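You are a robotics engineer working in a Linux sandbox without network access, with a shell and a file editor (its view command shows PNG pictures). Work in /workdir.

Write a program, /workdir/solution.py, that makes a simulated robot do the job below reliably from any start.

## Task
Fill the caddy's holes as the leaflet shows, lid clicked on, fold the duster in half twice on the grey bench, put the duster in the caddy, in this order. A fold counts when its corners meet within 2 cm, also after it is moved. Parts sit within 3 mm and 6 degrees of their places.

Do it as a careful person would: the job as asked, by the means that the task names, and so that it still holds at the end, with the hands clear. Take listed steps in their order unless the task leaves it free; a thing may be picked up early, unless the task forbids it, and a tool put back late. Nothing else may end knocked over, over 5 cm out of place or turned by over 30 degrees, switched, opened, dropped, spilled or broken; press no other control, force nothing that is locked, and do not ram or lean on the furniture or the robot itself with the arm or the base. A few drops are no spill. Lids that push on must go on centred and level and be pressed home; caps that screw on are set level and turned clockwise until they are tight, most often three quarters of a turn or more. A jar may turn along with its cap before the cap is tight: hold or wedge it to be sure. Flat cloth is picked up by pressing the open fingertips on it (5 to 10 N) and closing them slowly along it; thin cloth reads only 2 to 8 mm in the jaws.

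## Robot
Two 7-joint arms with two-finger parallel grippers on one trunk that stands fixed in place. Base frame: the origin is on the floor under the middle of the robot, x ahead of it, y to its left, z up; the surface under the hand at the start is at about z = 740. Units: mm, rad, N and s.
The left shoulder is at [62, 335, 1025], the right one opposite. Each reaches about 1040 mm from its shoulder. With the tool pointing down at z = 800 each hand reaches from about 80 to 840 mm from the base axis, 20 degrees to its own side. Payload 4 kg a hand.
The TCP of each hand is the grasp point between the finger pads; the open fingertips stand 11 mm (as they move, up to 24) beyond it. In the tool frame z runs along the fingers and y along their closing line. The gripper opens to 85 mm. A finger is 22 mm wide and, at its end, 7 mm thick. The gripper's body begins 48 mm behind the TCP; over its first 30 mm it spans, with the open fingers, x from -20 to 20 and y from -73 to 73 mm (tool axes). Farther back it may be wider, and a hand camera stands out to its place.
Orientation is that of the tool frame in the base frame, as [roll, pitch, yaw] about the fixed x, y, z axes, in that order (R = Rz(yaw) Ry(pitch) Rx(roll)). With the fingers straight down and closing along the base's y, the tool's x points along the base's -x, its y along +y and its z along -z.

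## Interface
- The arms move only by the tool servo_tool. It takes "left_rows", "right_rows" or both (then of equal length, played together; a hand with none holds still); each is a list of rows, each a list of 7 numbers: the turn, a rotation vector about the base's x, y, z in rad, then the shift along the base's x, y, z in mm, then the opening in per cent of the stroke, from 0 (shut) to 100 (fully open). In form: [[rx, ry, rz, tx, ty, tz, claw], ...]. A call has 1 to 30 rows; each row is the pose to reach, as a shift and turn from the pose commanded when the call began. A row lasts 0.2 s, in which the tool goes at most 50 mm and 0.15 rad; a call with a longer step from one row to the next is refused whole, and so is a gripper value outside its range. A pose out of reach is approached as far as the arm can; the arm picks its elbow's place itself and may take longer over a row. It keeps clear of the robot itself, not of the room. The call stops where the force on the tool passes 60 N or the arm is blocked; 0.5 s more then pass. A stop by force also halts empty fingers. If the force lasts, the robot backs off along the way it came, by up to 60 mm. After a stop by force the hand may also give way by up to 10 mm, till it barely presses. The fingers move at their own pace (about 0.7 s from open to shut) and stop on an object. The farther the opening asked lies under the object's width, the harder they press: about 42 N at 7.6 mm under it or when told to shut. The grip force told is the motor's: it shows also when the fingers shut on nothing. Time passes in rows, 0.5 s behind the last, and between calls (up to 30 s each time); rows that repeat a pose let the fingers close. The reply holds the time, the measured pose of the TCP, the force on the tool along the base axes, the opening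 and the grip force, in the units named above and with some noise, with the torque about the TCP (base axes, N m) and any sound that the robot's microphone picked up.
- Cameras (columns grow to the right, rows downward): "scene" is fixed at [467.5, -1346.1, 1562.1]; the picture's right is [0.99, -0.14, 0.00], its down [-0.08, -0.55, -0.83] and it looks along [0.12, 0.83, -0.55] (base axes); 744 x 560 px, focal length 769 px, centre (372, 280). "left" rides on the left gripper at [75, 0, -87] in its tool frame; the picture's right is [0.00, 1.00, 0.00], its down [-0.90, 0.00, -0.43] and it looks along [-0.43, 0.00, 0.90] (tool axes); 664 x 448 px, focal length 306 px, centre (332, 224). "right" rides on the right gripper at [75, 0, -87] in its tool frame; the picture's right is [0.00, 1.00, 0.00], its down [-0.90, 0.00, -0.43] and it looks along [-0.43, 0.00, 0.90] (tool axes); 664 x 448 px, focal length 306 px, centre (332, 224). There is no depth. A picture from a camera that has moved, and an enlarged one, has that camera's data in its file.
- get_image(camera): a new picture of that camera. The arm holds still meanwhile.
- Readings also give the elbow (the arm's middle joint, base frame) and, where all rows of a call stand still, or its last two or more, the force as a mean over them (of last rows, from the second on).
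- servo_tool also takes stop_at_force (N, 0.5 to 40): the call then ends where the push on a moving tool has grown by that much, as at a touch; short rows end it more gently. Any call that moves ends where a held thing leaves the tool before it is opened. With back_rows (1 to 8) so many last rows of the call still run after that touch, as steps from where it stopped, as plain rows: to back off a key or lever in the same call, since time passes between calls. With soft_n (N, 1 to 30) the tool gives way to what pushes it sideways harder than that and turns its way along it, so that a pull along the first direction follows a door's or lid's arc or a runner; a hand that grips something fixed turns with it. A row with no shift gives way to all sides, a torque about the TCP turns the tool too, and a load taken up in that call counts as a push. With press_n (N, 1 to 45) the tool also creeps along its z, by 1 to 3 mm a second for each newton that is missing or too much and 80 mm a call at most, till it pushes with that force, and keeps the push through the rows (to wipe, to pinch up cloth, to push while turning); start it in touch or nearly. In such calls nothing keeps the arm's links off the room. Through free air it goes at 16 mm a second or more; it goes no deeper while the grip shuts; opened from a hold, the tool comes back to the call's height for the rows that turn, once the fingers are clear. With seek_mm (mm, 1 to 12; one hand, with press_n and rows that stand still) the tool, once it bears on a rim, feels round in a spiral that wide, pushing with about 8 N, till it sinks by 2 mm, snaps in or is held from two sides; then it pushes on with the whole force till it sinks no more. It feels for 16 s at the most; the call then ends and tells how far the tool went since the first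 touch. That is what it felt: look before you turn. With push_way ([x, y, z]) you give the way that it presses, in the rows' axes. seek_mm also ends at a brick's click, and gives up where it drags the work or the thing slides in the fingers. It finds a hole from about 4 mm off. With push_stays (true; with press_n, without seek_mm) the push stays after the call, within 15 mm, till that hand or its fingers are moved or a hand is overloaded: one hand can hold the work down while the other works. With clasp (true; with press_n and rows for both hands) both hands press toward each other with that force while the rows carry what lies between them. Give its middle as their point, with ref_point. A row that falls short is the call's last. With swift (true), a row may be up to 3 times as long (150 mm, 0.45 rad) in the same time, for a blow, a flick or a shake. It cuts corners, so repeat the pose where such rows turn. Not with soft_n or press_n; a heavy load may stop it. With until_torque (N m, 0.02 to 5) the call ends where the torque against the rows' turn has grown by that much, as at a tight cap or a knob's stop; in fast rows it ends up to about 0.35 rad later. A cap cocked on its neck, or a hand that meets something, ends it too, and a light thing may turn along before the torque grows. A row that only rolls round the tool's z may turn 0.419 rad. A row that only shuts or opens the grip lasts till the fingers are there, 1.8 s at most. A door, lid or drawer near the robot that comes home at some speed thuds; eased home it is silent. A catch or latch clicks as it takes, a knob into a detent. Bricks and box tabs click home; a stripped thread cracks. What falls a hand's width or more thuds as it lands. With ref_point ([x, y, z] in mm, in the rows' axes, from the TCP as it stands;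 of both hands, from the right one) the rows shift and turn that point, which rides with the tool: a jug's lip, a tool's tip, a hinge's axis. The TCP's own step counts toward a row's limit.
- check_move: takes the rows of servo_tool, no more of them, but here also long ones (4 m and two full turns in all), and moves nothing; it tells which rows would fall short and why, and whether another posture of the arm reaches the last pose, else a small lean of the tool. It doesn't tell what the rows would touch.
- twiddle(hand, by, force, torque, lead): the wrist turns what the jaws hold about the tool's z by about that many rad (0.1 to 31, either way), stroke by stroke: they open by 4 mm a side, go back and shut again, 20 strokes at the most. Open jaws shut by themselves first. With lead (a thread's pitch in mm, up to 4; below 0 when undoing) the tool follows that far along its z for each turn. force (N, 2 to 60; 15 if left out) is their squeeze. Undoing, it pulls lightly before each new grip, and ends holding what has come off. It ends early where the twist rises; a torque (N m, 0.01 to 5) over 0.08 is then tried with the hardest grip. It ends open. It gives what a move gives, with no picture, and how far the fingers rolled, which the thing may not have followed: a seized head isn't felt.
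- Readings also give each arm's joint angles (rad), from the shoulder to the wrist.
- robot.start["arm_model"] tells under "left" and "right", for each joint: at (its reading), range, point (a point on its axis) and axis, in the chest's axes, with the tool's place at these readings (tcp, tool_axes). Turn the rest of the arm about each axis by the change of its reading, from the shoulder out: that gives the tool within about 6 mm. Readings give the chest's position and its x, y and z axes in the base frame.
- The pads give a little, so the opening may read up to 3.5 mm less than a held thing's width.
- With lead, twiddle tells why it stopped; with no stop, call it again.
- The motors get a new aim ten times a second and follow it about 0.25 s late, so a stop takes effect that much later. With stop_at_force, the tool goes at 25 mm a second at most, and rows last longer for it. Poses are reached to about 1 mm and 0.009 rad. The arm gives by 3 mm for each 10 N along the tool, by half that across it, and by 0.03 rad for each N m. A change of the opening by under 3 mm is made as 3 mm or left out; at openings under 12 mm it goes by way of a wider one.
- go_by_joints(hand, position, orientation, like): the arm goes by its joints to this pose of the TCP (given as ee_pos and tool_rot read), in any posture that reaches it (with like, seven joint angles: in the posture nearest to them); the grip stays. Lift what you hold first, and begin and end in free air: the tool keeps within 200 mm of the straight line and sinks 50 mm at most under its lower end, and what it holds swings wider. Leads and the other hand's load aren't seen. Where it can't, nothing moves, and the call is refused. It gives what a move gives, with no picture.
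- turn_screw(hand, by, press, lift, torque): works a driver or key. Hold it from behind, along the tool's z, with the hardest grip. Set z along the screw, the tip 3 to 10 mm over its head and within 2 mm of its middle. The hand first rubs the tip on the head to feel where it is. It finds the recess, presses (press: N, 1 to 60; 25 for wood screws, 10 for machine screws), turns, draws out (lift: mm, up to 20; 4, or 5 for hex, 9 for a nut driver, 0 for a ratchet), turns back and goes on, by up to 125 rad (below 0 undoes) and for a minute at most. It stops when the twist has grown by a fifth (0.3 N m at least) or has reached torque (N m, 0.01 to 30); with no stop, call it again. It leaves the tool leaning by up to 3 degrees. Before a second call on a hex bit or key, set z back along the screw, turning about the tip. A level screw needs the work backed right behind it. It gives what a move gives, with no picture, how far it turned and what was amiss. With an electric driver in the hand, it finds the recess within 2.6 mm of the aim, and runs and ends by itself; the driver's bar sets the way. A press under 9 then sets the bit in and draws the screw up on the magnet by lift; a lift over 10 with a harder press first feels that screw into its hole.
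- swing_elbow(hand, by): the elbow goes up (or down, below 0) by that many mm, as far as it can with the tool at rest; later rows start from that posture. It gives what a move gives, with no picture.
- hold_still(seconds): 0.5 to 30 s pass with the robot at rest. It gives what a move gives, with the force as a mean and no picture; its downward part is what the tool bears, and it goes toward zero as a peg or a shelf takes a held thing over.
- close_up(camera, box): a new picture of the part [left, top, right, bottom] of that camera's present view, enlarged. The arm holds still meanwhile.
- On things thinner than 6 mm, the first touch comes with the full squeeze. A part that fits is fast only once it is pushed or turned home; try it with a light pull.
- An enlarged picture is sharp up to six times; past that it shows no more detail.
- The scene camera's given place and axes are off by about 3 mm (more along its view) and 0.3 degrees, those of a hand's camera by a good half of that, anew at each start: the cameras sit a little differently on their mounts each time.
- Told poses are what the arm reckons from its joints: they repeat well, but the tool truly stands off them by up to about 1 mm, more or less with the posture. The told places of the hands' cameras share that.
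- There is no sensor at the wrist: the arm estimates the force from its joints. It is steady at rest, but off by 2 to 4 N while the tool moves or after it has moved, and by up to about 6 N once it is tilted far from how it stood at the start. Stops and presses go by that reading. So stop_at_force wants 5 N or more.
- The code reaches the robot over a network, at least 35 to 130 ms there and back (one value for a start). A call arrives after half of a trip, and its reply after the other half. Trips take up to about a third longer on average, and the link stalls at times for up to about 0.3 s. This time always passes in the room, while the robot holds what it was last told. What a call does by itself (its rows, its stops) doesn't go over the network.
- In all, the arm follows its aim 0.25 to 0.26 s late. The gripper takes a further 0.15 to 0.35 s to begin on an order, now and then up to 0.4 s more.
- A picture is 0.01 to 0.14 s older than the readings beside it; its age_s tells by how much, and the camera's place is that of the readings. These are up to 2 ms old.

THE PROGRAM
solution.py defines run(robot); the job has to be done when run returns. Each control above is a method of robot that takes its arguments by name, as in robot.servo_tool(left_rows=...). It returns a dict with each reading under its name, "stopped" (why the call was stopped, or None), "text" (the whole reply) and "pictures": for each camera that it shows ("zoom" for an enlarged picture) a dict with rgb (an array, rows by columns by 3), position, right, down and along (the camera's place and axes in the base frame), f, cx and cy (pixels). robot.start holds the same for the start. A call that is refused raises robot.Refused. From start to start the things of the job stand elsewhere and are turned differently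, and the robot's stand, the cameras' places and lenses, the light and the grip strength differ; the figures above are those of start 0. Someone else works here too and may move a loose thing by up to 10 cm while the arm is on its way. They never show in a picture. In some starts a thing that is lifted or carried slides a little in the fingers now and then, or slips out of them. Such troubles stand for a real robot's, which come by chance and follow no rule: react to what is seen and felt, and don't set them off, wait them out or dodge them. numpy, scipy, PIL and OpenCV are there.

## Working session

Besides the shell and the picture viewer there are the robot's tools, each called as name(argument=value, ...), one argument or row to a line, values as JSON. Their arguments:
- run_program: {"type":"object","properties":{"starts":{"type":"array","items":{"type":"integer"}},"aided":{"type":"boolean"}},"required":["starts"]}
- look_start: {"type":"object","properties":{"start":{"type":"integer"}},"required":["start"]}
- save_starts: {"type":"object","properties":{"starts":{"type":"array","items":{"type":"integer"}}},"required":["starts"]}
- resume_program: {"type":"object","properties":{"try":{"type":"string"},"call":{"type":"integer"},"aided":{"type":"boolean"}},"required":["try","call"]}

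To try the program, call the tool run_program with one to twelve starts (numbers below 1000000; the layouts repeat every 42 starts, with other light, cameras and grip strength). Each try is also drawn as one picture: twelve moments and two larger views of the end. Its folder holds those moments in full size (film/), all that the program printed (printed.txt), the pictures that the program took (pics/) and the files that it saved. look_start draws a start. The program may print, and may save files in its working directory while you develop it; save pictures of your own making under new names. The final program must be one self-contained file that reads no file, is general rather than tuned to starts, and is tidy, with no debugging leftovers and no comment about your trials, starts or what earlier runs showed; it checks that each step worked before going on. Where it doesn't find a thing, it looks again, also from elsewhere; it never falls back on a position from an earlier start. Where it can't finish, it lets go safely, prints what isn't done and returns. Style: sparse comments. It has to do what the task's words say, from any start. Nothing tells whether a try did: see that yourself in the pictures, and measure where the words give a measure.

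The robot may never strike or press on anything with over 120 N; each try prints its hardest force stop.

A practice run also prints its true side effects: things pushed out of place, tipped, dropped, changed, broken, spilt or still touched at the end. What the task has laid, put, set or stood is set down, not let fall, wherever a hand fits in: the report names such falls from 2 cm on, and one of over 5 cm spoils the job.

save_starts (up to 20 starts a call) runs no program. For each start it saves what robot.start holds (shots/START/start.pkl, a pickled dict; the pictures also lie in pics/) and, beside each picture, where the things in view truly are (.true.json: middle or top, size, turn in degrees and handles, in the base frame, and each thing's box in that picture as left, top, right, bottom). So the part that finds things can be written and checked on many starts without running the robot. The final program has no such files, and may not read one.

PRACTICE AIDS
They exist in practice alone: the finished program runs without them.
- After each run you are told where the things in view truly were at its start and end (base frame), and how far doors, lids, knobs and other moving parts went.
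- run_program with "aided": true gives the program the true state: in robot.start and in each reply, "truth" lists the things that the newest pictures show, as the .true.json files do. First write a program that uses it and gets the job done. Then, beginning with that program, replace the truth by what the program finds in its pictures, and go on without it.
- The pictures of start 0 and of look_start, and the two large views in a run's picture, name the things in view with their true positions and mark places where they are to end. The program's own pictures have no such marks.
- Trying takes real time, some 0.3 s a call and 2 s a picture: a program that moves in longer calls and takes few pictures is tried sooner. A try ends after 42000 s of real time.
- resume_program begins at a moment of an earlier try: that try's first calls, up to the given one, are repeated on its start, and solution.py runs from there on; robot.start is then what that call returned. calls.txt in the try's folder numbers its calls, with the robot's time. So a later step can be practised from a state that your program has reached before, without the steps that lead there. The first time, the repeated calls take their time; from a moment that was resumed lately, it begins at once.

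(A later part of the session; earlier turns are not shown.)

```bash
cd /workdir && cat src/i_run.py dev/aids.py dev/build.py dev/ed.py tmp/head.py tmp/stub_full.py tmp/w1.py; cat solution.py | head -60
```

```text
def stand_clear(place):
    """Sets down what the hands still hold and parks them."""
    rig = place.rig
    for hand in HANDS:
        with contextlib.suppress(Failed):
            if rig.width(hand) > rig.claw[hand] + 4:
                rig.move(hand, at(rig.pos(hand), BENCH_Z + 20), speed=25, stop_at_force=8)
                rig.jaws({hand: min(rig.width(hand) + 12, STROKE)}, 3)
                rig.shift(hand, 90 * UP)
            place.park(hand)


def run(robot):
    place = Workplace(Rig(robot))
    filler, duster_is_away = Filler(place), False
    try:
        place.find_parts(place.survey())
        filler.fill()
        stand_clear(place)
        dev_filled(place)
        Duster(place).put_away()
        duster_is_away = True
        filler.fill()
    except Failed as trouble:
        print(f"Stopping: {trouble}.")
    finally:
        stand_clear(place)
    for name in PARTS:
        if name not in filler.fitted:
            print(f"Not done: the {name} is not in its place.")
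    if not duster_is_away:
        print("Not done: the duster does not lie folded twice in the caddy.")
import time as _time, pickle as _pickle
np.set_printoptions(precision=1,suppress=True,linewidth=200)
def truth(rig,name):
    for t in rig.state.get('truth') or []:
        if t['name']==name: return t
def corners(rig):
    t=truth(rig,'duster')
    return None if t is None else np.array(t['own_corners'])
def zoom_scene(rig,p,r=250):
    v=View(rig.robot.start['pictures']['scene']) if 'scene' in rig.robot.start['pictures'] else View(_pickle.load(open('/workdir/shots/%d/start.pkl'%(startno()%42),'rb'))['pictures']['scene'])
    rig._sv=v
    c=v.project(p); s=r*v.f/norm(p-v.origin)
    return rig.look('scene',[max(0,c[0]-s*1.33),max(0,c[1]-s),min(744,c[0]+s*1.33),min(560,c[1]+s)])
def show(rig,tag):
    t=truth(rig,'duster')
    print(tag,'t=%.0f'%rig.state['clock'],'real %.0f'%(_time.time()-_T0),'w',rig.width('left'),rig.width('right'),None if t is None else (np.array(t['own_corners']).astype(int).tolist(),t['lies_open'],{k:v for k,v in t.items() if k not in('name','centre','corners','own_corners','lies_open','box')}),rig.state['stopped'] or '')
_T0=_time.time()
_RIG=[None]
def note(*a):
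    r=_RIG[0]
    s=' '.join(('%.2f'%x if isinstance(x,float) else np.array2string(x,precision=2 if abs(x).max()<20 else 1) if isinstance(x,np.ndarray) and x.size else str(x)) for x in a).replace('\n','')
    if r is None: print(s); return
    with open('notes.txt','a') as f: f.write('[%d t%.0f] %s\n'%(getattr(r,'_n',0),r.state.get('clock',0),s))
_STD=('clock','left_','right_','chest','left joints','right joints','taken')
_call0=Rig.call
def _call(self,name,**a):
    _RIG[0]=self; self._n=getattr(self,'_n',0)+1; t0=_time.time()
    try: r=_call0(self,name,**a)
    except Exception as e:
        note('REFUSED',name,str(e.__cause__)[:300]); raise
    extra=' | '.join(l for l in r['text'].split('\n') if not l.startswith(_STD) and 'times; it has' not in l and not (l.startswith('hardest press') and l==getattr(self,'_hp',None)))
    for l in r['text'].split('\n'):
        if l.startswith('hardest press'): self._hp=l
    hs=[h for h in HANDS if h+'_rows' in a or a.get('hand')==h]
    with open('trace.txt','a') as f:
        f.write('%d t%.1f (%.0fs) %s %s '%(self._n,self.state['clock'],_time.time()-_T0,name,{k:(len(v) if k.endswith('_rows') and isinstance(v,list) else v) for k,v in a.items()}))
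        for h in hs:
            hd,ln=split_axes(self.axes(h)); f.write('%s %s hd%.0f lean%s w%.1f F%s J%s '%(h[0],self.pos(h),math.degrees(hd),np.round(np.degrees(ln)),self.width(h),self.force(h),np.array(self.state[h+'_joint angles'])))
        t=truth(self,'duster')
        if t and hs: f.write(' C%s'%np.array(t['own_corners']).astype(int).tolist())
        f.write(' '+extra+'\n')
    if extra and 'changed by as much as was asked' not in extra and not (extra.startswith('stops so far') and '|' not in extra): note('  >>',extra[:260])
    if 'camera' in a:
        c=a['camera']
        with open('views.pkl','ab') as f: _pickle.dump((self._n,c,(self.pos(c),self.axes(c),self.width(c),self.mount[c]) if c in HANDS else None,self.cast.get(c),{k:v for k,v in self.state.items() if k not in('pictures','text','arm_model')}),f)
    return r
Rig.call=_call
def checkpoint(place,tag,extra=None):
    r=place.rig
    _pickle.dump(dict(n=r._n,extra=extra,sig=np.r_[r.pos('left'),r.pos('right'),r.state['clock']],lens={h:__import__('types').SimpleNamespace(size=v.size,f=v.f,centre=v.centre) for h,v in r.lens.items()},claw=r.claw,mount=r.mount,cast=r.cast,place={k:v for k,v in place.__dict__.items() if k!='rig'}),open('cp_%s.pkl'%tag,'wb'))
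    note('CHECKPOINT',tag)
TN={'can':'blue polish can','lid':'can lid','stick':'white lime stick','bar':'red rouge bar','brush':'dabbing brush'}
def true_hold(rig,hand,name,origin,axes):
    t=truth(rig,TN[name])
    if not t: return ''
    d=np.array(t['centre'])-origin-SIZES[name][1]/2*axes[:,2]
    return 'TRUE(tool) %s tilt %s pitch %.1f'%(rig.axes(hand).T@d,t['tilt'],rig.axes(hand)[2,0])
def restore(robot):
    import glob
    for f in sorted(glob.glob('/workdir/runs/*/cp_*.pkl'))[::-1]:
        d=_pickle.load(open(f,'rb'))
        if 'sig' in d and abs(np.array(d['sig'])-np.r_[robot.start['left_ee_pos'],robot.start['right_ee_pos'],robot.start['clock']]).max()<2.5:
            r=Rig(robot); r.claw,r.mount,r.cast,r.lens,r._n=d['claw'],d['mount'],d['cast'],d['lens'],d['n']
            p=Workplace(r); p.__dict__.update(d['place']); p.extra=d.get('extra'); _RIG[0]=r; note('restored',f); return p
def cnote(c,tag):
    t=truth(c.rig,'duster'); k=np.array(t['own_corners'])
    note(tag,k.astype(int).tolist(),'sides',[int(norm(k[i]-k[i-1])) for i in range(4)],'open',t['lies_open'],'top',t['top_z'],'w',c.rig.width('left'),c.rig.width('right'))
def startno():
    import os,re
    return int(re.search(r'start(\d+)',os.getcwd()).group(1))

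def tipinfo(rig,t):
    k=corners(rig); d=np.linalg.norm(k[:,:2]-t[:2],axis=1); j=int(d.argmin())
    return (j,int(d[j]))
def expno():
    n=int(open('/workdir/tmp/exp').read()); open('/workdir/tmp/exp','w').write(str(n+1)); return n
def true_gap(rig,folds):
    k=corners(rig); D=np.linalg.norm(k[:,None]-k,axis=2)
    return float(D.max() if folds==2 else min(max(D[0,1],D[2,3]),max(D[0,3],D[1,2])))
class Enough(Exception): pass
def dev_neat(d,outline,frame,size):
    rig=d.rig; d.count=getattr(d,'count',0)+1; tray=d.place.ground(frame)!=BENCH_Z
    checkpoint(d.place,'f%d_%d'%(d.folds+tray,d.count),{k:v for k,v in d.__dict__.items() if k in('middle','folds','open_way')})
    g=true_gap(rig,d.folds) if d.folds else 0
    note('NEAT',d.folds+tray,size,float(outline.area/size.prod()),True,'gap',g)
    print('%d:%s'%(d.folds+tray,'%d'%g if d.folds else '%.2f'%(outline.area/CLOTH**2)),end=' ')
    if d.folds+tray<3 and (_time.time()-_T0>DEV_LIMIT+600*(d.folds>0 and g<20) ): raise Enough()
def dev_gap(d,corner,z,est):
    note('SEEN',d.folds,corner,z,est,true_gap(d.rig,d.folds)); print('(%.0f)'%est,end=' ')
def dev_filled(place):
    print('filled',end=' | '); checkpoint(place,'filled')
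DEV_LIMIT=3000
import builtins as _b
def print(*a,**k):
    if not (a and 'trying again' in str(a[0])): _b.print(*a,**k)
def dev_held(h):
    for hd in HANDS:
        if h.rig.claw[hd]<3: h.rig.peer(hd,h.tip(hd),50)
    cnote(h,'HELD %s %s'%(h.tip('left'),h.tip('right')))
def dev_trouble(d,t):
    note('TROUBLE',t); d.troubles=getattr(d,'troubles',[])+[str(t)]
    if len(d.troubles)>7 and len(set(d.troubles[-8:]))==1: raise Enough()
def tz(rig,name):
    t=truth(rig,TN[name]); return t and (t['centre'][2],t.get('tilt'))
def dev_passes(d,o):
    T=o.tips(); d.kinds={'C':list(d.corner_pairs(o,T)),'H':d.hem_pairs(o,T),'T':d.top_pairs(o)}
    note('KINDS',*['%s %.1f'%(k,min([p.cost for p in v],default=99)) for k,v in d.kinds.items()])
    return sum(d.kinds.values(),[])
import glob,re,ast,sys
head='''"""Fills the caddy, then spreads the duster, folds it in half twice and lays it in the caddy's tray."""\n'''
parts=[]
for f in sorted(glob.glob('/workdir/src/*.py')):
    L=[l for l in open(f).read().rstrip('\n').split('\n') if not re.match(r'\s*(note|cnote|zoom_scene|dev_\w+)\(',l) and ' and note(' not in l]
    parts.append('\n'.join(L)+'\n')
s=head+'\n\n'.join(parts)
tree=ast.parse(s)
assert not re.search(r'note\(|truth|dev_|tipinfo|RNG|open\(|zoom_scene',s)
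names=re.findall(r'\w+',s)
import collections; C=collections.Counter(names)
for n in ast.walk(tree):
    if isinstance(n,(ast.FunctionDef,ast.ClassDef)) and C[n.name]<2 and n.name not in('run',): print('unused',n.name)
    if isinstance(n,ast.FunctionDef):
        st={x.id for x in ast.walk(n) if isinstance(x,ast.Name) and isinstance(x.ctx,ast.Store)}|{a.arg for a in n.args.args}
        ld={x.id for x in ast.walk(n) if isinstance(x,ast.Name) and isinstance(x.ctx,ast.Load)}
        if st-ld-{'_','self'}: print('unused local',n.name,st-ld-{'_','self'})
for n in tree.body:
    if isinstance(n,ast.Assign):
        for x in ast.walk(n.targets[0]):
            if isinstance(x,ast.Name) and C[x.id]<2: print('unused const',x.id)
import builtins
defined={x.id for x in ast.walk(tree) if isinstance(x,ast.Name) and isinstance(x.ctx,ast.Store)}|{x.arg for x in ast.walk(tree) if isinstance(x,ast.arg)}|{x.name for x in ast.walk(tree) if isinstance(x,(ast.FunctionDef,ast.ClassDef,ast.ExceptHandler))}|{(a.asname or a.name) for x in ast.walk(tree) if isinstance(x,(ast.Import,ast.ImportFrom)) for a in x.names}|set(dir(builtins))
print('undefined',{x.id for x in ast.walk(tree) if isinstance(x,ast.Name)}-defined)
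top=[n.name for n in tree.body if isinstance(n,(ast.FunctionDef,ast.ClassDef))]+[x.id for n in tree.body if isinstance(n,ast.Assign) for x in ast.walk(n.targets[0]) if isinstance(x,ast.Name)]
print('twice',[k for k,v in collections.Counter(top).items() if v>1])
open(sys.argv[1] if len(sys.argv)>1 else '/workdir/tmp/built.py','w').write(s); print(len(s.split('\n')),'lines, longest',max(map(len,s.split('\n'))))
def sub(f,a,b,n=1):
    import glob
    if len(f)==1: f=glob.glob('/workdir/src/%s_*.py'%f)[0]
    s=open(f).read(); assert a in s,(f,a); open(f,'w').write(s.replace(a,b,n))
def between(f,a,b,new):
    import glob
    if len(f)==1: f=glob.glob('/workdir/src/%s_*.py'%f)[0]
    s=open(f).read(); i=s.index(a); j=s.index(b,i) if b else len(s); open(f,'w').write(s[:i]+new+s[j:])
import os; os.environ['OPENBLAS_NUM_THREADS']='1'
import sys; sys.path.insert(0,'/workdir/dev')
import load; load.load(globals())
def run(robot):
    place=restore(robot); d=Duster(place); d.__dict__.update(place.extra); h,rig,b=d.hands,d.rig,d.brink
    rig._sv=View(__import__('pickle').load(open('/workdir/shots/%d/start.pkl'%(startno()%42),'rb'))['pictures']['scene'])
    def P(tag): print(tag,rig.width('left'),rig.width('right'),str(corners(rig).astype(int).tolist()).replace(' ',''))
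    def Z(p,r=110): zoom_scene(rig,p,r)
    def rel(hand): k=(corners(rig)-h.tip(hand))@rig.axes(hand); return str(k[np.linalg.norm(k,axis=1)<70].round().astype(int).tolist()).replace(' ','')
    e=expno()
import os; os.environ['OPENBLAS_NUM_THREADS']='1'
import sys; sys.path.insert(0,'/workdir/dev')
import load; load.load(globals())
_run=run
def run(robot):
    try:
        if robot.start['clock']<1: return _run(robot)
        place=restore(robot)
        d=Duster(place); d.__dict__.update(place.extra or {})
        d.put_away()
    except Enough: pass
import os; os.environ['OPENBLAS_NUM_THREADS']='1'
import sys; sys.path.insert(0,'/workdir/tmp')
from q import *
import env
env.note=lambda *a:None
N={'blue polish can':'can','can lid':'lid','white lime stick':'stick','red rouge bar':'bar','dabbing brush':'brush'}
def handview(d,cast=None):
    v=View(d,cast); axes=v.frame@CAMERA_AXES.T; v.ride(v.origin-axes@CAMERA_AT,axes,85,np.zeros(3)); return v
def raw(f):
    d=json.load(open(f[:-4]+'.json')); d['rgb']=np.array(Image.open(f).convert('RGB')); return d
F='/workdir/keep/surveys.pkl'
S=pickle.load(open(F,'rb')) if os.path.exists(F) else {}
def gather(pat):
    for d in sorted(glob.glob('/workdir/runs/%s_start*'%pat)):
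        r=d.split('/')[-1]; fs=[f for f in files(r) if '/000_' not in f and ('left' in f or 'right' in f)][:4]
        if len(fs)==4: S[r]=[raw(f) for f in fs]
    pickle.dump(S,open(F,'wb'))
def prep(r):
    s=int(r.split('start')[1]); p=layout(s); p.parts={}
    V=[handview(d) for d in S[r]]
    for v in V[:2]: v.balance(None,p.bench_box())
    for v in V[2:]: v.balance(V[0 if v.origin[1]>60 else 1].cast if abs(v.origin[1])>150 else None,p.bench_box())
    p.find_heap(V); T={N[n]:np.array(t['centre']) for n,t in true_of(s).items() if n in N}
    return p,V,T
def one(r):
    p,V,T=prep(r); o=r[2:3]+r[9:].rjust(4)
    V=[v.without(p.hulls(),p.heap) for v in V]
    for name in PARTS:
        sc={}
        for k,c in T.items():
            rows=at(c,0)+lattice(np.arange(-20,21,4),np.arange(-20,21,4),(0,.52,1.05) if name=='bar' else [0])
            row,s=search(SHAPES[name],V,standing(),rows,(1,1,.07*(name=='bar')),3,1.2); sc[k]=s,float(SHAPES[name].tone_score(V,*standing()(row[None]))[0])
        k=max((k for k in sc if k!=name),key=lambda k:sc[k][0])
        o+=' | %s %.2f t%.2f /%s %.2f t%.2f'%(name[:3],*sc[name],k[:3],*sc[k])
    return o.replace('0.','.')
if __name__=='__main__':
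    if len(sys.argv)>1: gather(sys.argv[1])
    import multiprocessing as mp
    for o in mp.Pool(2).imap(one,list(S)): print(o)
import os; os.environ['OPENBLAS_NUM_THREADS']='1'
import sys; sys.path.insert(0,'/workdir/dev')
import load; load.load(globals())
def run(robot):
    place=restore(robot); d=Duster(place); d.__dict__.update(place.extra); h,rig,b=d.hands,d.rig,d.brink
    rig._sv=View(__import__('pickle').load(open('/workdir/shots/%d/start.pkl'%(startno()%42),'rb'))['pictures']['scene'])
    def P(tag): print(tag,rig.width('left'),rig.width('right'),str(corners(rig).astype(int).tolist()).replace(' ',''))
    def Z(p,r=110): zoom_scene(rig,p,r)
    def rel(hand): k=(corners(rig)-h.tip(hand))@rig.axes(hand); return str(k[np.linalg.norm(k,axis=1)<70].round().astype(int).tolist()).replace(' ','')
    e=expno()
def run(robot):
    rig=Rig(robot); rig.claw={h:4 for h in HANDS}; e=expno()
    def say(t): print(t,[(rig.pos(h),rig.force(h)) for h in HANDS],corners(rig).astype(int).tolist())
    for h in HANDS: rig.look(h)
    say('air')
    P={**PRESS,'press_n':[5,10,14][e]}
    rig.jaws(dict.fromkeys(HANDS,4),**P); say('pressed')
    k=corners(rig); dx=315-16-np.sort(k[:,0])[:2].mean()
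    def drag(dx):
        rig.play({h:[(rig.pos(h)+[t*dx,0,0],rig.axes(h),4) for t in [*eased(3+int(abs(dx)/9)),1]] for h in HANDS},**P); say('drag %d'%dx)
        zoom_scene(rig,np.array([330,50,740.]),170)
    drag(dx); drag(-24); drag(24)
    rig.follow({h:[(rig.pos(h)+40*UP,None)] for h in HANDS},dict.fromkeys(HANDS,70))
    for h in HANDS: rig.look(h)
    say('end')
```

```bash
cd /workdir && cat src/c_world.py
```

```text
SIZES = {"can": (26.0, 42.0), "lid": (27.0, 11.0), "stick": (13.0, 56.0), "bar": (16.0, 62.0), "brush": (12.0, 83.0)}
# For each part: its width in the jaws, the height on it that is gripped, and how far the fingertips pass that.
GRIPS = {"can": (52.0, 30.0, 8.5), "lid": (53.5, 6.5, 4.2), "stick": (26.0, 40.0, 14.0),
         "bar": (24.0, 43.0, 15.0), "brush": (20.0, 39.0, 14.0)}
PARK = {hand: (np.array([385.0, 510.0 * SIDE[hand], 950.0]), tool_axes(0.0)) for hand in HANDS}


def nearer_hand(point):
    return "left" if point[1] > 0 else "right"


def hand_balls(width):
    """Balls (x, y, z, radius) that fill a hand, in its tool frame; the first sixteen are the pads."""
    half, tip = width / 2, fingertip(width)
    finger = [(x, half + 3, tip - z, 5) for x in (-6, 6) for z in (5, 14, 23, 32)]
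    links = [(0, half + 7, tip - 26, 9), (0, 46, -78, 21), (0, 15, -68, 20), (55, 28, -148, 24)]
    links += [ball for x in (-6, 6) for ball in ((x, half + 18, tip - 50, 14), (x, half / 2 + 36, -56, 15))]
    body = [(80, 0, -97, 23), (-42, 0, -95, 24), (0, 0, -310, 56)] + [(0, 0, -z, 43) for z in range(118, 300, 32)]
    mirrored = [[(x, y * side, z, r) for x, y, z, r in balls for side in (1, -1)] for balls in (finger, links)]
    return np.array(mirrored[0] + mirrored[1] + body, float)


def placed(balls, pos, axes):
    return np.c_[pos + balls[:, :3] @ axes.T, balls[:, 3]]


def forearm_balls(hand, joints):
    points = chain(hand, joints)[0]
    return np.c_[np.linspace(points[5], points[3], 6), np.linspace(55, 70, 6)]


def box_distance(*overhangs):
    overhangs = np.stack(np.broadcast_arrays(*overhangs))
    return np.linalg.norm(np.maximum(overhangs, 0), axis=0) + np.minimum(overhangs.max(0), 0)


def into(frame, points):
    """The two level coordinates of points in a frame given as x, y and yaw."""
    off = np.asarray(points)[..., :2] - frame[:2]
    return off @ way(frame[2]), off @ across(way(frame[2]))


def out_of(frame, points):
    points = np.array(points, float)
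    points[..., :2] = frame[:2] + points[..., :2] @ np.array([way(frame[2]), across(way(frame[2]))])
    return points


def part_hull(name, origin, axes, margin=2.0):
    radius, height = SIZES[name]
    return origin + np.array([at((radius + margin) * way(a), z) for a in np.arange(0, 6.28, 0.4)
                              for z in (-margin, height + margin)]) @ axes.T


def part_balls(name, origin, axes):
    radius, height = SIZES[name]
    if name in ("can", "lid"):
        balls = [(*(radius - 5) * way(a), z, 5) for a in np.arange(0, 6.28, 0.785) for z in (5, height - 5)]
    else:
        balls = [(0, 0, z, radius) for z in np.linspace(radius, height - radius, 4)]
    return placed(np.array(balls, float), origin, axes)


def is_lying(axes):
    return abs(axes[2, 2]) < 0.5


def resting(name, ground, lying):
    """Makes rows of x, y and yaw into poses of a part that stands, or lies with its top towards yaw."""
    width, height, _ = GRIPS[name]
    if lying:
        return standing(lambda rows: ground(rows) + width / 2, turn([0, math.pi / 2, 0]), height * UP)
    return standing(ground)


def pose_of(poses, row):
    origins, axes = poses(np.array([row], float))
    return origins[0], axes[0]


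def row_of(name, origin, axes):
    return at(origin + GRIPS[name][1] * axes[:, 2], bearing(axes[:, 2 if is_lying(axes) else 0]))


class Workplace:
    """What stands where, and how the hands get about among it."""

    def __init__(self, rig):
        self.rig = rig
        self.bench = self.caddy = self.leaflet = None
        self.parts = {}
        self.heap = np.zeros((0, 2))

    def bench_margin(self, points):
        u, v = into(self.bench, points)
        return np.minimum(BENCH_HALF[0] - np.abs(u), BENCH_HALF[1] - np.abs(v))

    def ground(self, points):
        """The height that a thing at these places rests on."""
        u, v = into(self.caddy, points)
        return np.where((np.abs(u) < 113) & (np.abs(v) < 155), np.where(v < -71, BLOCK_TOP, CADDY_FLOOR), BENCH_Z)

    def caddy_distance(self, points):
        u, v = into(self.caddy, points)
        tray = np.maximum(np.abs(u), np.abs(v - TRAY_MIDDLE[1]))
        return np.minimum(box_distance(np.abs(u) - 113, np.abs(v + 113) - 42, points[..., 2] - BLOCK_TOP),
                          box_distance(np.abs(tray - 109) - 4, points[..., 2] - TRAY_TOP))

    def leaflet_distance(self, points):
        u, v = into(self.leaflet, points)
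        height = points[..., 2] - BENCH_Z
        return box_distance(np.abs(u) - 214, np.max([0.5 * height - 0.866 * (v + 104), height - 270, v - 100], 0))

    def room_on_bench(self, points):
        """How far these places on the bench are from its edges, the caddy and the leaflet."""
        u, v = into(self.caddy, points)
        p, q = into(self.leaflet, points)
        return np.min([self.bench_margin(points), box_distance(np.abs(u) - 113, np.abs(v) - 155),
                       box_distance(np.abs(p) - 214, np.maximum(-104 - q, q - 400))], 0)

    def arm_balls(self, hand):
        rig = self.rig
        return np.r_[placed(hand_balls(rig.width(hand)), rig.pos(hand), rig.axes(hand)), forearm_balls(hand, rig.joints(hand))]

    def clearance(self, balls, skip=(), others=None):
        """The least distance from these balls to anything but the bench, the duster and the skipped things."""
        points, radii = balls[:, :3], balls[:, 3]
        u, v = into(self.bench, points)
        distances = [self.leaflet_distance(points), BENCH_HALF[0] + 50 - u, BENCH_HALF[1] + 180 - v]
        if "caddy" not in skip and self.caddy is not None:
            distances.append(self.caddy_distance(points))
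        for name, (origin, axes) in self.parts.items():
            if name not in skip:
                radius, height = SIZES[name]
                x, y, z = ((points - origin) @ axes).T
                distances.append(box_distance(np.hypot(x, y) - radius, np.abs(z - height / 2) - height / 2))
        if others is not None:
            distances.append((np.linalg.norm(points[:, None] - others[:, :3], axis=2) - others[:, 3]).min(1) - 25)
        return float((np.min(distances, 0) - radii).min())

    def heap_distance(self, balls):
        if not len(self.heap):
            return 999.0
        level = np.linalg.norm(balls[:, None, :2] - self.heap, axis=2).min(1)
        return float((box_distance(level - 4, balls[:, 2] - BENCH_Z - 60) - balls[:, 3]).min())

    def route(self, hand, pos, axes, balls, loaded):
        """The fault and the waypoints of the best way to a pose; a load stays low, over the bench and beside the duster."""
        rig = self.rig
        start, others = rig.pos(hand), self.arm_balls(OTHER[hand])

        def room(pose):
            now = placed(balls, *pose)
            return min(self.clearance(now, others=others), self.heap_distance(now) + 10)

        def ease(joints):
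            return min(self.clearance(forearm_balls(hand, joints), others=others) - 10, 60 * (1.25 - joint_strain(joints)))

        def footing(pose):
            below = at(pose[0] + 20 * pose[1][:, 2], BENCH_Z)
            return min(self.bench_margin(below), self.heap_distance(np.array([[*below, 0]])))

        ends = (start, rig.axes(hand)), (pos, axes)
        wanted = min(12.0 if loaded else 18.0, min(map(room, ends)) - 1)
        sure, easy = min(40.0, min(map(footing, ends)) - 1), min(0.0, ease(rig.joints(hand)) - 3)
        halfway, half_turned = next(rig.legs(hand, [(pos, axes)]))[0](0.5)
        outward = unit((halfway - SHOULDER[hand])[:2])
        upright = tool_axes(split_axes(half_turned)[0])
        best = math.inf, None
        for height, (radius, turned) in itertools.product(
                (0, 860, 915, 970, 1050), ((0, None), (520, half_turned), (400, half_turned), (630, half_turned), (520, upright))):
            goals = [(at(start, height), None)] * bool(height > start[2] + 5)
            if radius:
                goals.append((at(SHOULDER[hand][:2] + radius * outward, max(height, halfway[2])), turned))
            goals += [(at(pos, height), axes)] * bool(height > pos[2] + 5) + [(pos, axes)]
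            poses = rig.poses_along(hand, goals)
            fault = max(0, wanted - min(map(room, poses)))
            if loaded:
                fault += max(0, sure - min(map(footing, poses))) / 20
            if fault < best[0] - 0.1:
                fault += max(0, easy - min(map(ease, rehearse(hand, rig.joints(hand), poses))))
            if fault < best[0] - 0.1:
                best = fault, goals
            if fault < 0.1:
                break
        return best

    def travel(self, hand, pos, axes, claw=None, load=None):
        """Brings a hand through free air to a pose; load is balls in its tool frame."""
        rig = self.rig
        loaded = load is not None
        balls = np.concatenate([hand_balls(max(rig.width(hand), claw or 0))] + [load] * loaded)
        if rig.is_at(hand, pos, axes, 1.0) and claw in (None, rig.claw[hand]):
            return
        for attempt in range(3):
            if attempt == 2 and not loaded:
                self.unwind(hand)
            self.straighten(hand, 40 if attempt == 0 else 2)
            fault, goals = self.route(hand, pos, axes, balls, loaded)
            fault > 4 and note("ROUTE fault", hand, attempt, float(fault), pos, rig.joints(hand))
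            if fault > (4, 8, 16)[attempt]:
                continue
            held = rig.width(hand)
            rig.follow({hand: goals}, {hand: claw}, 140 if loaded else 185)
            if loaded and rig.width(hand) < (held - 2.5 if held > 10 else 0.5):
                raise Failed("the load left the fingers")
            if rig.is_at(hand, pos, axes):
                return
        raise Failed(f"the {hand} hand did not reach its place")

    def straighten(self, hand, sag):
        """Brings an arm's elbow back up if it has sunk by more than sag."""
        rig = self.rig
        top = chain(hand, plain_posture(hand, rig.pos(hand), rig.axes(hand)))[0][3, 2]
        sunk = top - chain(hand, rig.joints(hand))[0][3, 2]
        if sunk > sag:
            with contextlib.suppress(Failed):
                rig.call("swing_elbow", hand=hand, by=float(sunk))

    def unwind(self, hand):
        """Lifts an empty hand well clear and brings its arm back into the plain posture."""
        rig, pos, home = self.rig, self.rig.pos(hand), np.array([460.0, 310.0 * SIDE[hand], 1060.0])
        rig.follow({hand: [(at(pos, max(pos[2], 890)), None), (at((2 * pos + home) / 3, 1020), None)]})
        with contextlib.suppress(Failed):
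            rig.unwind(hand, home, tool_axes(0.0))

    def park(self, hand):
        if norm(self.rig.pos(hand) - PARK[hand][0]) > 10:
            self.travel(hand, *PARK[hand], claw=STROKE)

    def viewpoint(self, hand, point, height, unlike, slant):
        """A pose from which a hand's camera looks down on a point at a slant, away from the given camera places."""
        outward = bearing(point - SHOULDER[hand])
        now = split_axes(self.rig.axes(hand))[0]
        others, balls = self.arm_balls(OTHER[hand]), hand_balls(STROKE)
        best = None
        for swing, pitch, scale in itertools.product(np.arange(-2.4, 2.5, 0.4), (-0.25, 0, 0.2, 0.45, 0.7), (1, 0.75)):
            axes = tool_axes(outward + swing, pitch)
            sight = axes @ CAMERA_AXES @ [0, -0.27, 1]
            camera = point + sight * scale * height / sight[2]
            pos = camera - axes @ CAMERA_AT
            effort = strain(hand, pos, axes)
            cost = effort + 20 * max(effort - 0.9, 0) + (4 + 20 * norm(slant)) * norm(sight[:2] - slant) ** 2 + 3 * (1 - scale)
            cost += 0.2 * abs(wrap(outward + swing - now)) + sum(max(0, 3 - norm(camera - u) / 50) for u in unlike)
            if best is None or cost < best[0]:
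                cost += max(0, 25 - self.clearance(placed(balls, pos, axes), others=others))
            if best is None or cost < best[0]:
                best = cost, pos, axes
        return best[1:]

    def overlook(self, point, height=420.0, unlike=(), slant=(0, 0)):
        point = at(point, BENCH_Z)
        hand = nearer_hand(point)
        if abs(self.rig.pos(OTHER[hand])[1] - point[1]) < 330:
            self.park(OTHER[hand])
        self.travel(hand, *self.viewpoint(hand, point, height, unlike, slant), claw=STROKE)
        return self.picture(hand)

    def picture(self, camera):
        view = self.rig.look(camera)
        view.balance(self.rig.cast.get(camera), self.bench_box())
        corners = lattice(*[(-0.9, 0.9)] * 3)
        balls = np.concatenate([self.arm_balls(hand) for hand in HANDS if hand != camera])
        return view.without([ball[:3] + ball[3] * corners for ball in balls])

    def bench_box(self):
        return self.bench[:2] - BENCH_HALF, self.bench[:2] + [60, BENCH_HALF[1]]

    def survey(self):
        """Finds the bench, the leaflet and the caddy, and returns views of the bench."""
        rig = self.rig
        first = [rig.view_of(camera, rig.robot.start["pictures"][camera]) for camera in HANDS]
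        views = []
        for x, y in ((530, 330), (560, 170), (500, 450)):
            rig.follow({hand: [(at((x, y * SIDE[hand]), 1075), tool_axes(0.0, 0.15))] for hand in HANDS})
            views += [rig.look(hand) for hand in HANDS]
            wide = first + views + [rig.look("scene")]
            if self.find_furniture(wide[:-1], wide[-1]):
                break
        else:
            raise Failed("the bench and the leaflet were not found")
        for view in wide:
            view.balance(None, self.bench_box())
        for hand, view in zip(HANDS, views[-2:]):
            rig.cast[hand] = view.cast
            rig.mount[hand] = mount_offset([view, rig.peer(hand, rig.pos(hand), 45)], rig.width(hand))
        rig.cast["scene"] = wide[-1].cast
        views += [self.overlook(self.bench[:2] + [-170, y]) for y in (380, -40)]
        if not self.find_caddy(wide + views[-2:]):
            self.seek_caddy()
        self.find_heap(views)
        return views

    def find_furniture(self, hand_views, scene_view):
        views = hand_views + [scene_view]
        rows = lattice(np.arange(450, 1000, 7), np.arange(-550, 550, 7), [0])
        x = search(bench_shape(), views, standing(), rows, (1, 1, 0), 5, 2)[0][0]
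        rows = lattice([x], np.arange(-550, 550, 1.5), [0])
        ends = np.prod([bench_end_shape(side).score(hand_views, *standing()(rows), 2.5) for side in (1, -1)], 0) ** 0.5
        self.bench, bench_score = refine(bench_shape(), views, standing(), rows[ends.argmax()], (1, 1, 0.001), 3, 2)
        rows = lattice(np.arange(0, 320, 20), np.arange(-440, 440, 20), np.arange(-2.17, -0.9, 0.12)) + self.bench
        self.leaflet, leaflet_score = search(leaflet_shape(), views, standing(), rows, (1, 1, 0.005), 10, 2)
        note("furniture", self.bench, bench_score, ends.max(), self.leaflet, leaflet_score)
        return min(bench_score, ends.max()) > 0.25 and leaflet_score > 0.28

    def find_caddy(self, views):
        rows = lattice(np.arange(-270, 220, 16), np.arange(-540, 540, 16), np.arange(0, 6.28, 0.175)) + self.bench
        found, score = search(caddy_shape(), views, standing(), rows, (1, 1, 0.008), 8, 1.5)
        note("caddy", found, score)
        if score > 0.35:
            self.set_caddy(found)
        return score > 0.35

    def seek_caddy(self):
        places = [self.bench[:2] + [-120, y] for y in (-330, -100, 150, 400)]
        for place in places if self.caddy is None else [self.caddy[:2]] + places:
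            if self.find_caddy([self.overlook(place)]):
                return
        raise Failed("the caddy was not found")

    def set_caddy(self, frame):
        """Takes the caddy's new place, with the parts that are in it."""
        for name, (origin, axes) in self.parts.items():
            u, v = into(self.caddy, origin)
            if abs(u) < 113 and abs(v) < 155:
                self.parts[name] = out_of(frame, [u, v, origin[2]]), turn((frame[2] - self.caddy[2]) * UP) @ axes
        self.caddy = np.array(frame[:3])

    def find_heap(self, views):
        places = out_of(self.bench, lattice(np.arange(-380, 300, 6), np.arange(-640, 640, 6), [BENCH_Z + 14]))
        seen = sum(view.shows(places).astype(int) for view in views)
        yellow = sum(sample(view.yellow() * view.open, view.project(places)) for view in views)
        self.heap = places[(yellow > 0.6 * seen) & (seen > 0), :2]

    def hulls(self, but=None):
        """Points round the leaflet and round each known part."""
        board = [leaflet_point(x, rise) for x in (-218, 218) for rise in (-0.03, 1.02)] + [(218, 104, 0), (-218, 104, 0)]
        parts = [part_hull(name, *pose) for name, pose in self.parts.items() if name != but]
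        return [out_of(self.leaflet, np.add(board, BENCH_Z * UP))] + parts

    def spot_part(self, name, views, places, lying=False):
        """The score and the pose of the best match of a part at or between these places."""
        yaws = np.arange(0, 6.28, 0.314) if lying else (0, 0.52, 1.05) if name == "bar" else (0,)
        rows = np.concatenate([np.c_[places[:, :2], np.full(len(places), yaw)] for yaw in yaws])
        poses, spin = resting(name, self.ground, lying), 0.04 if lying else 0.07 * (name == "bar")
        row, score = search(SHAPES[name], [view.without(self.hulls(name), self.heap) for view in views], poses, rows, (1, 1, spin), 3, 1.2)
        note("spot", name, lying, row, score)
        return score, pose_of(poses, row)

    def find_parts(self, views):
        places = out_of(self.bench, lattice(np.arange(-345, 260, 4), np.arange(-605, 605, 4)))
        places = places[self.room_on_bench(places) > 5]
        views = [view.without([out_of(self.caddy, lattice((-115, 115), (-157, 157), (BENCH_Z, TRAY_TOP)))]) for view in views]
        for name in ("bar", "can", "stick", "lid", "brush"):
            score, pose = self.spot_part(name, views, places)
            if score > 0.33:
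                self.parts[name] = pose

    def seek_part(self, name, near, empty):
        """Looks for a part, standing or lying, first near a place and then all over, but not at the empty spots."""
        middles = [self.bench[:2] + [x, y] for x in (-200, 20) for y in (0, 380, -380)]
        for middle in middles if near is None else [near[:2]] + middles:
            with contextlib.suppress(Failed):
                views = [self.overlook(middle, 360)]
                views.append(self.overlook(middle, 360, [views[0].origin]))
                places = at(middle, BENCH_Z + 15) + lattice(np.arange(-220, 221, 4), np.arange(-240, 241, 4), [0])
                pixels = np.array([view.project(places) for view in views])
                inside = np.all((pixels > 35) & (pixels < views[0].size - 35), 2).any(0) & (self.bench_margin(places) > 8)
                for spot in empty:
                    inside &= np.linalg.norm(places[:, :2] - spot, axis=1) > 14
                rests = (False,) if name == "lid" else (False, True)
                score, pose = max((self.spot_part(name, views, places[inside], lying) for lying in rests), key=lambda match: match[0])
                if score > 0.33 and all(norm(row_of(name, *pose)[:2] - spot) > 8 for spot in empty):
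                    self.parts[name] = pose
                    return
        raise Failed(f"the {name} was not found")
```

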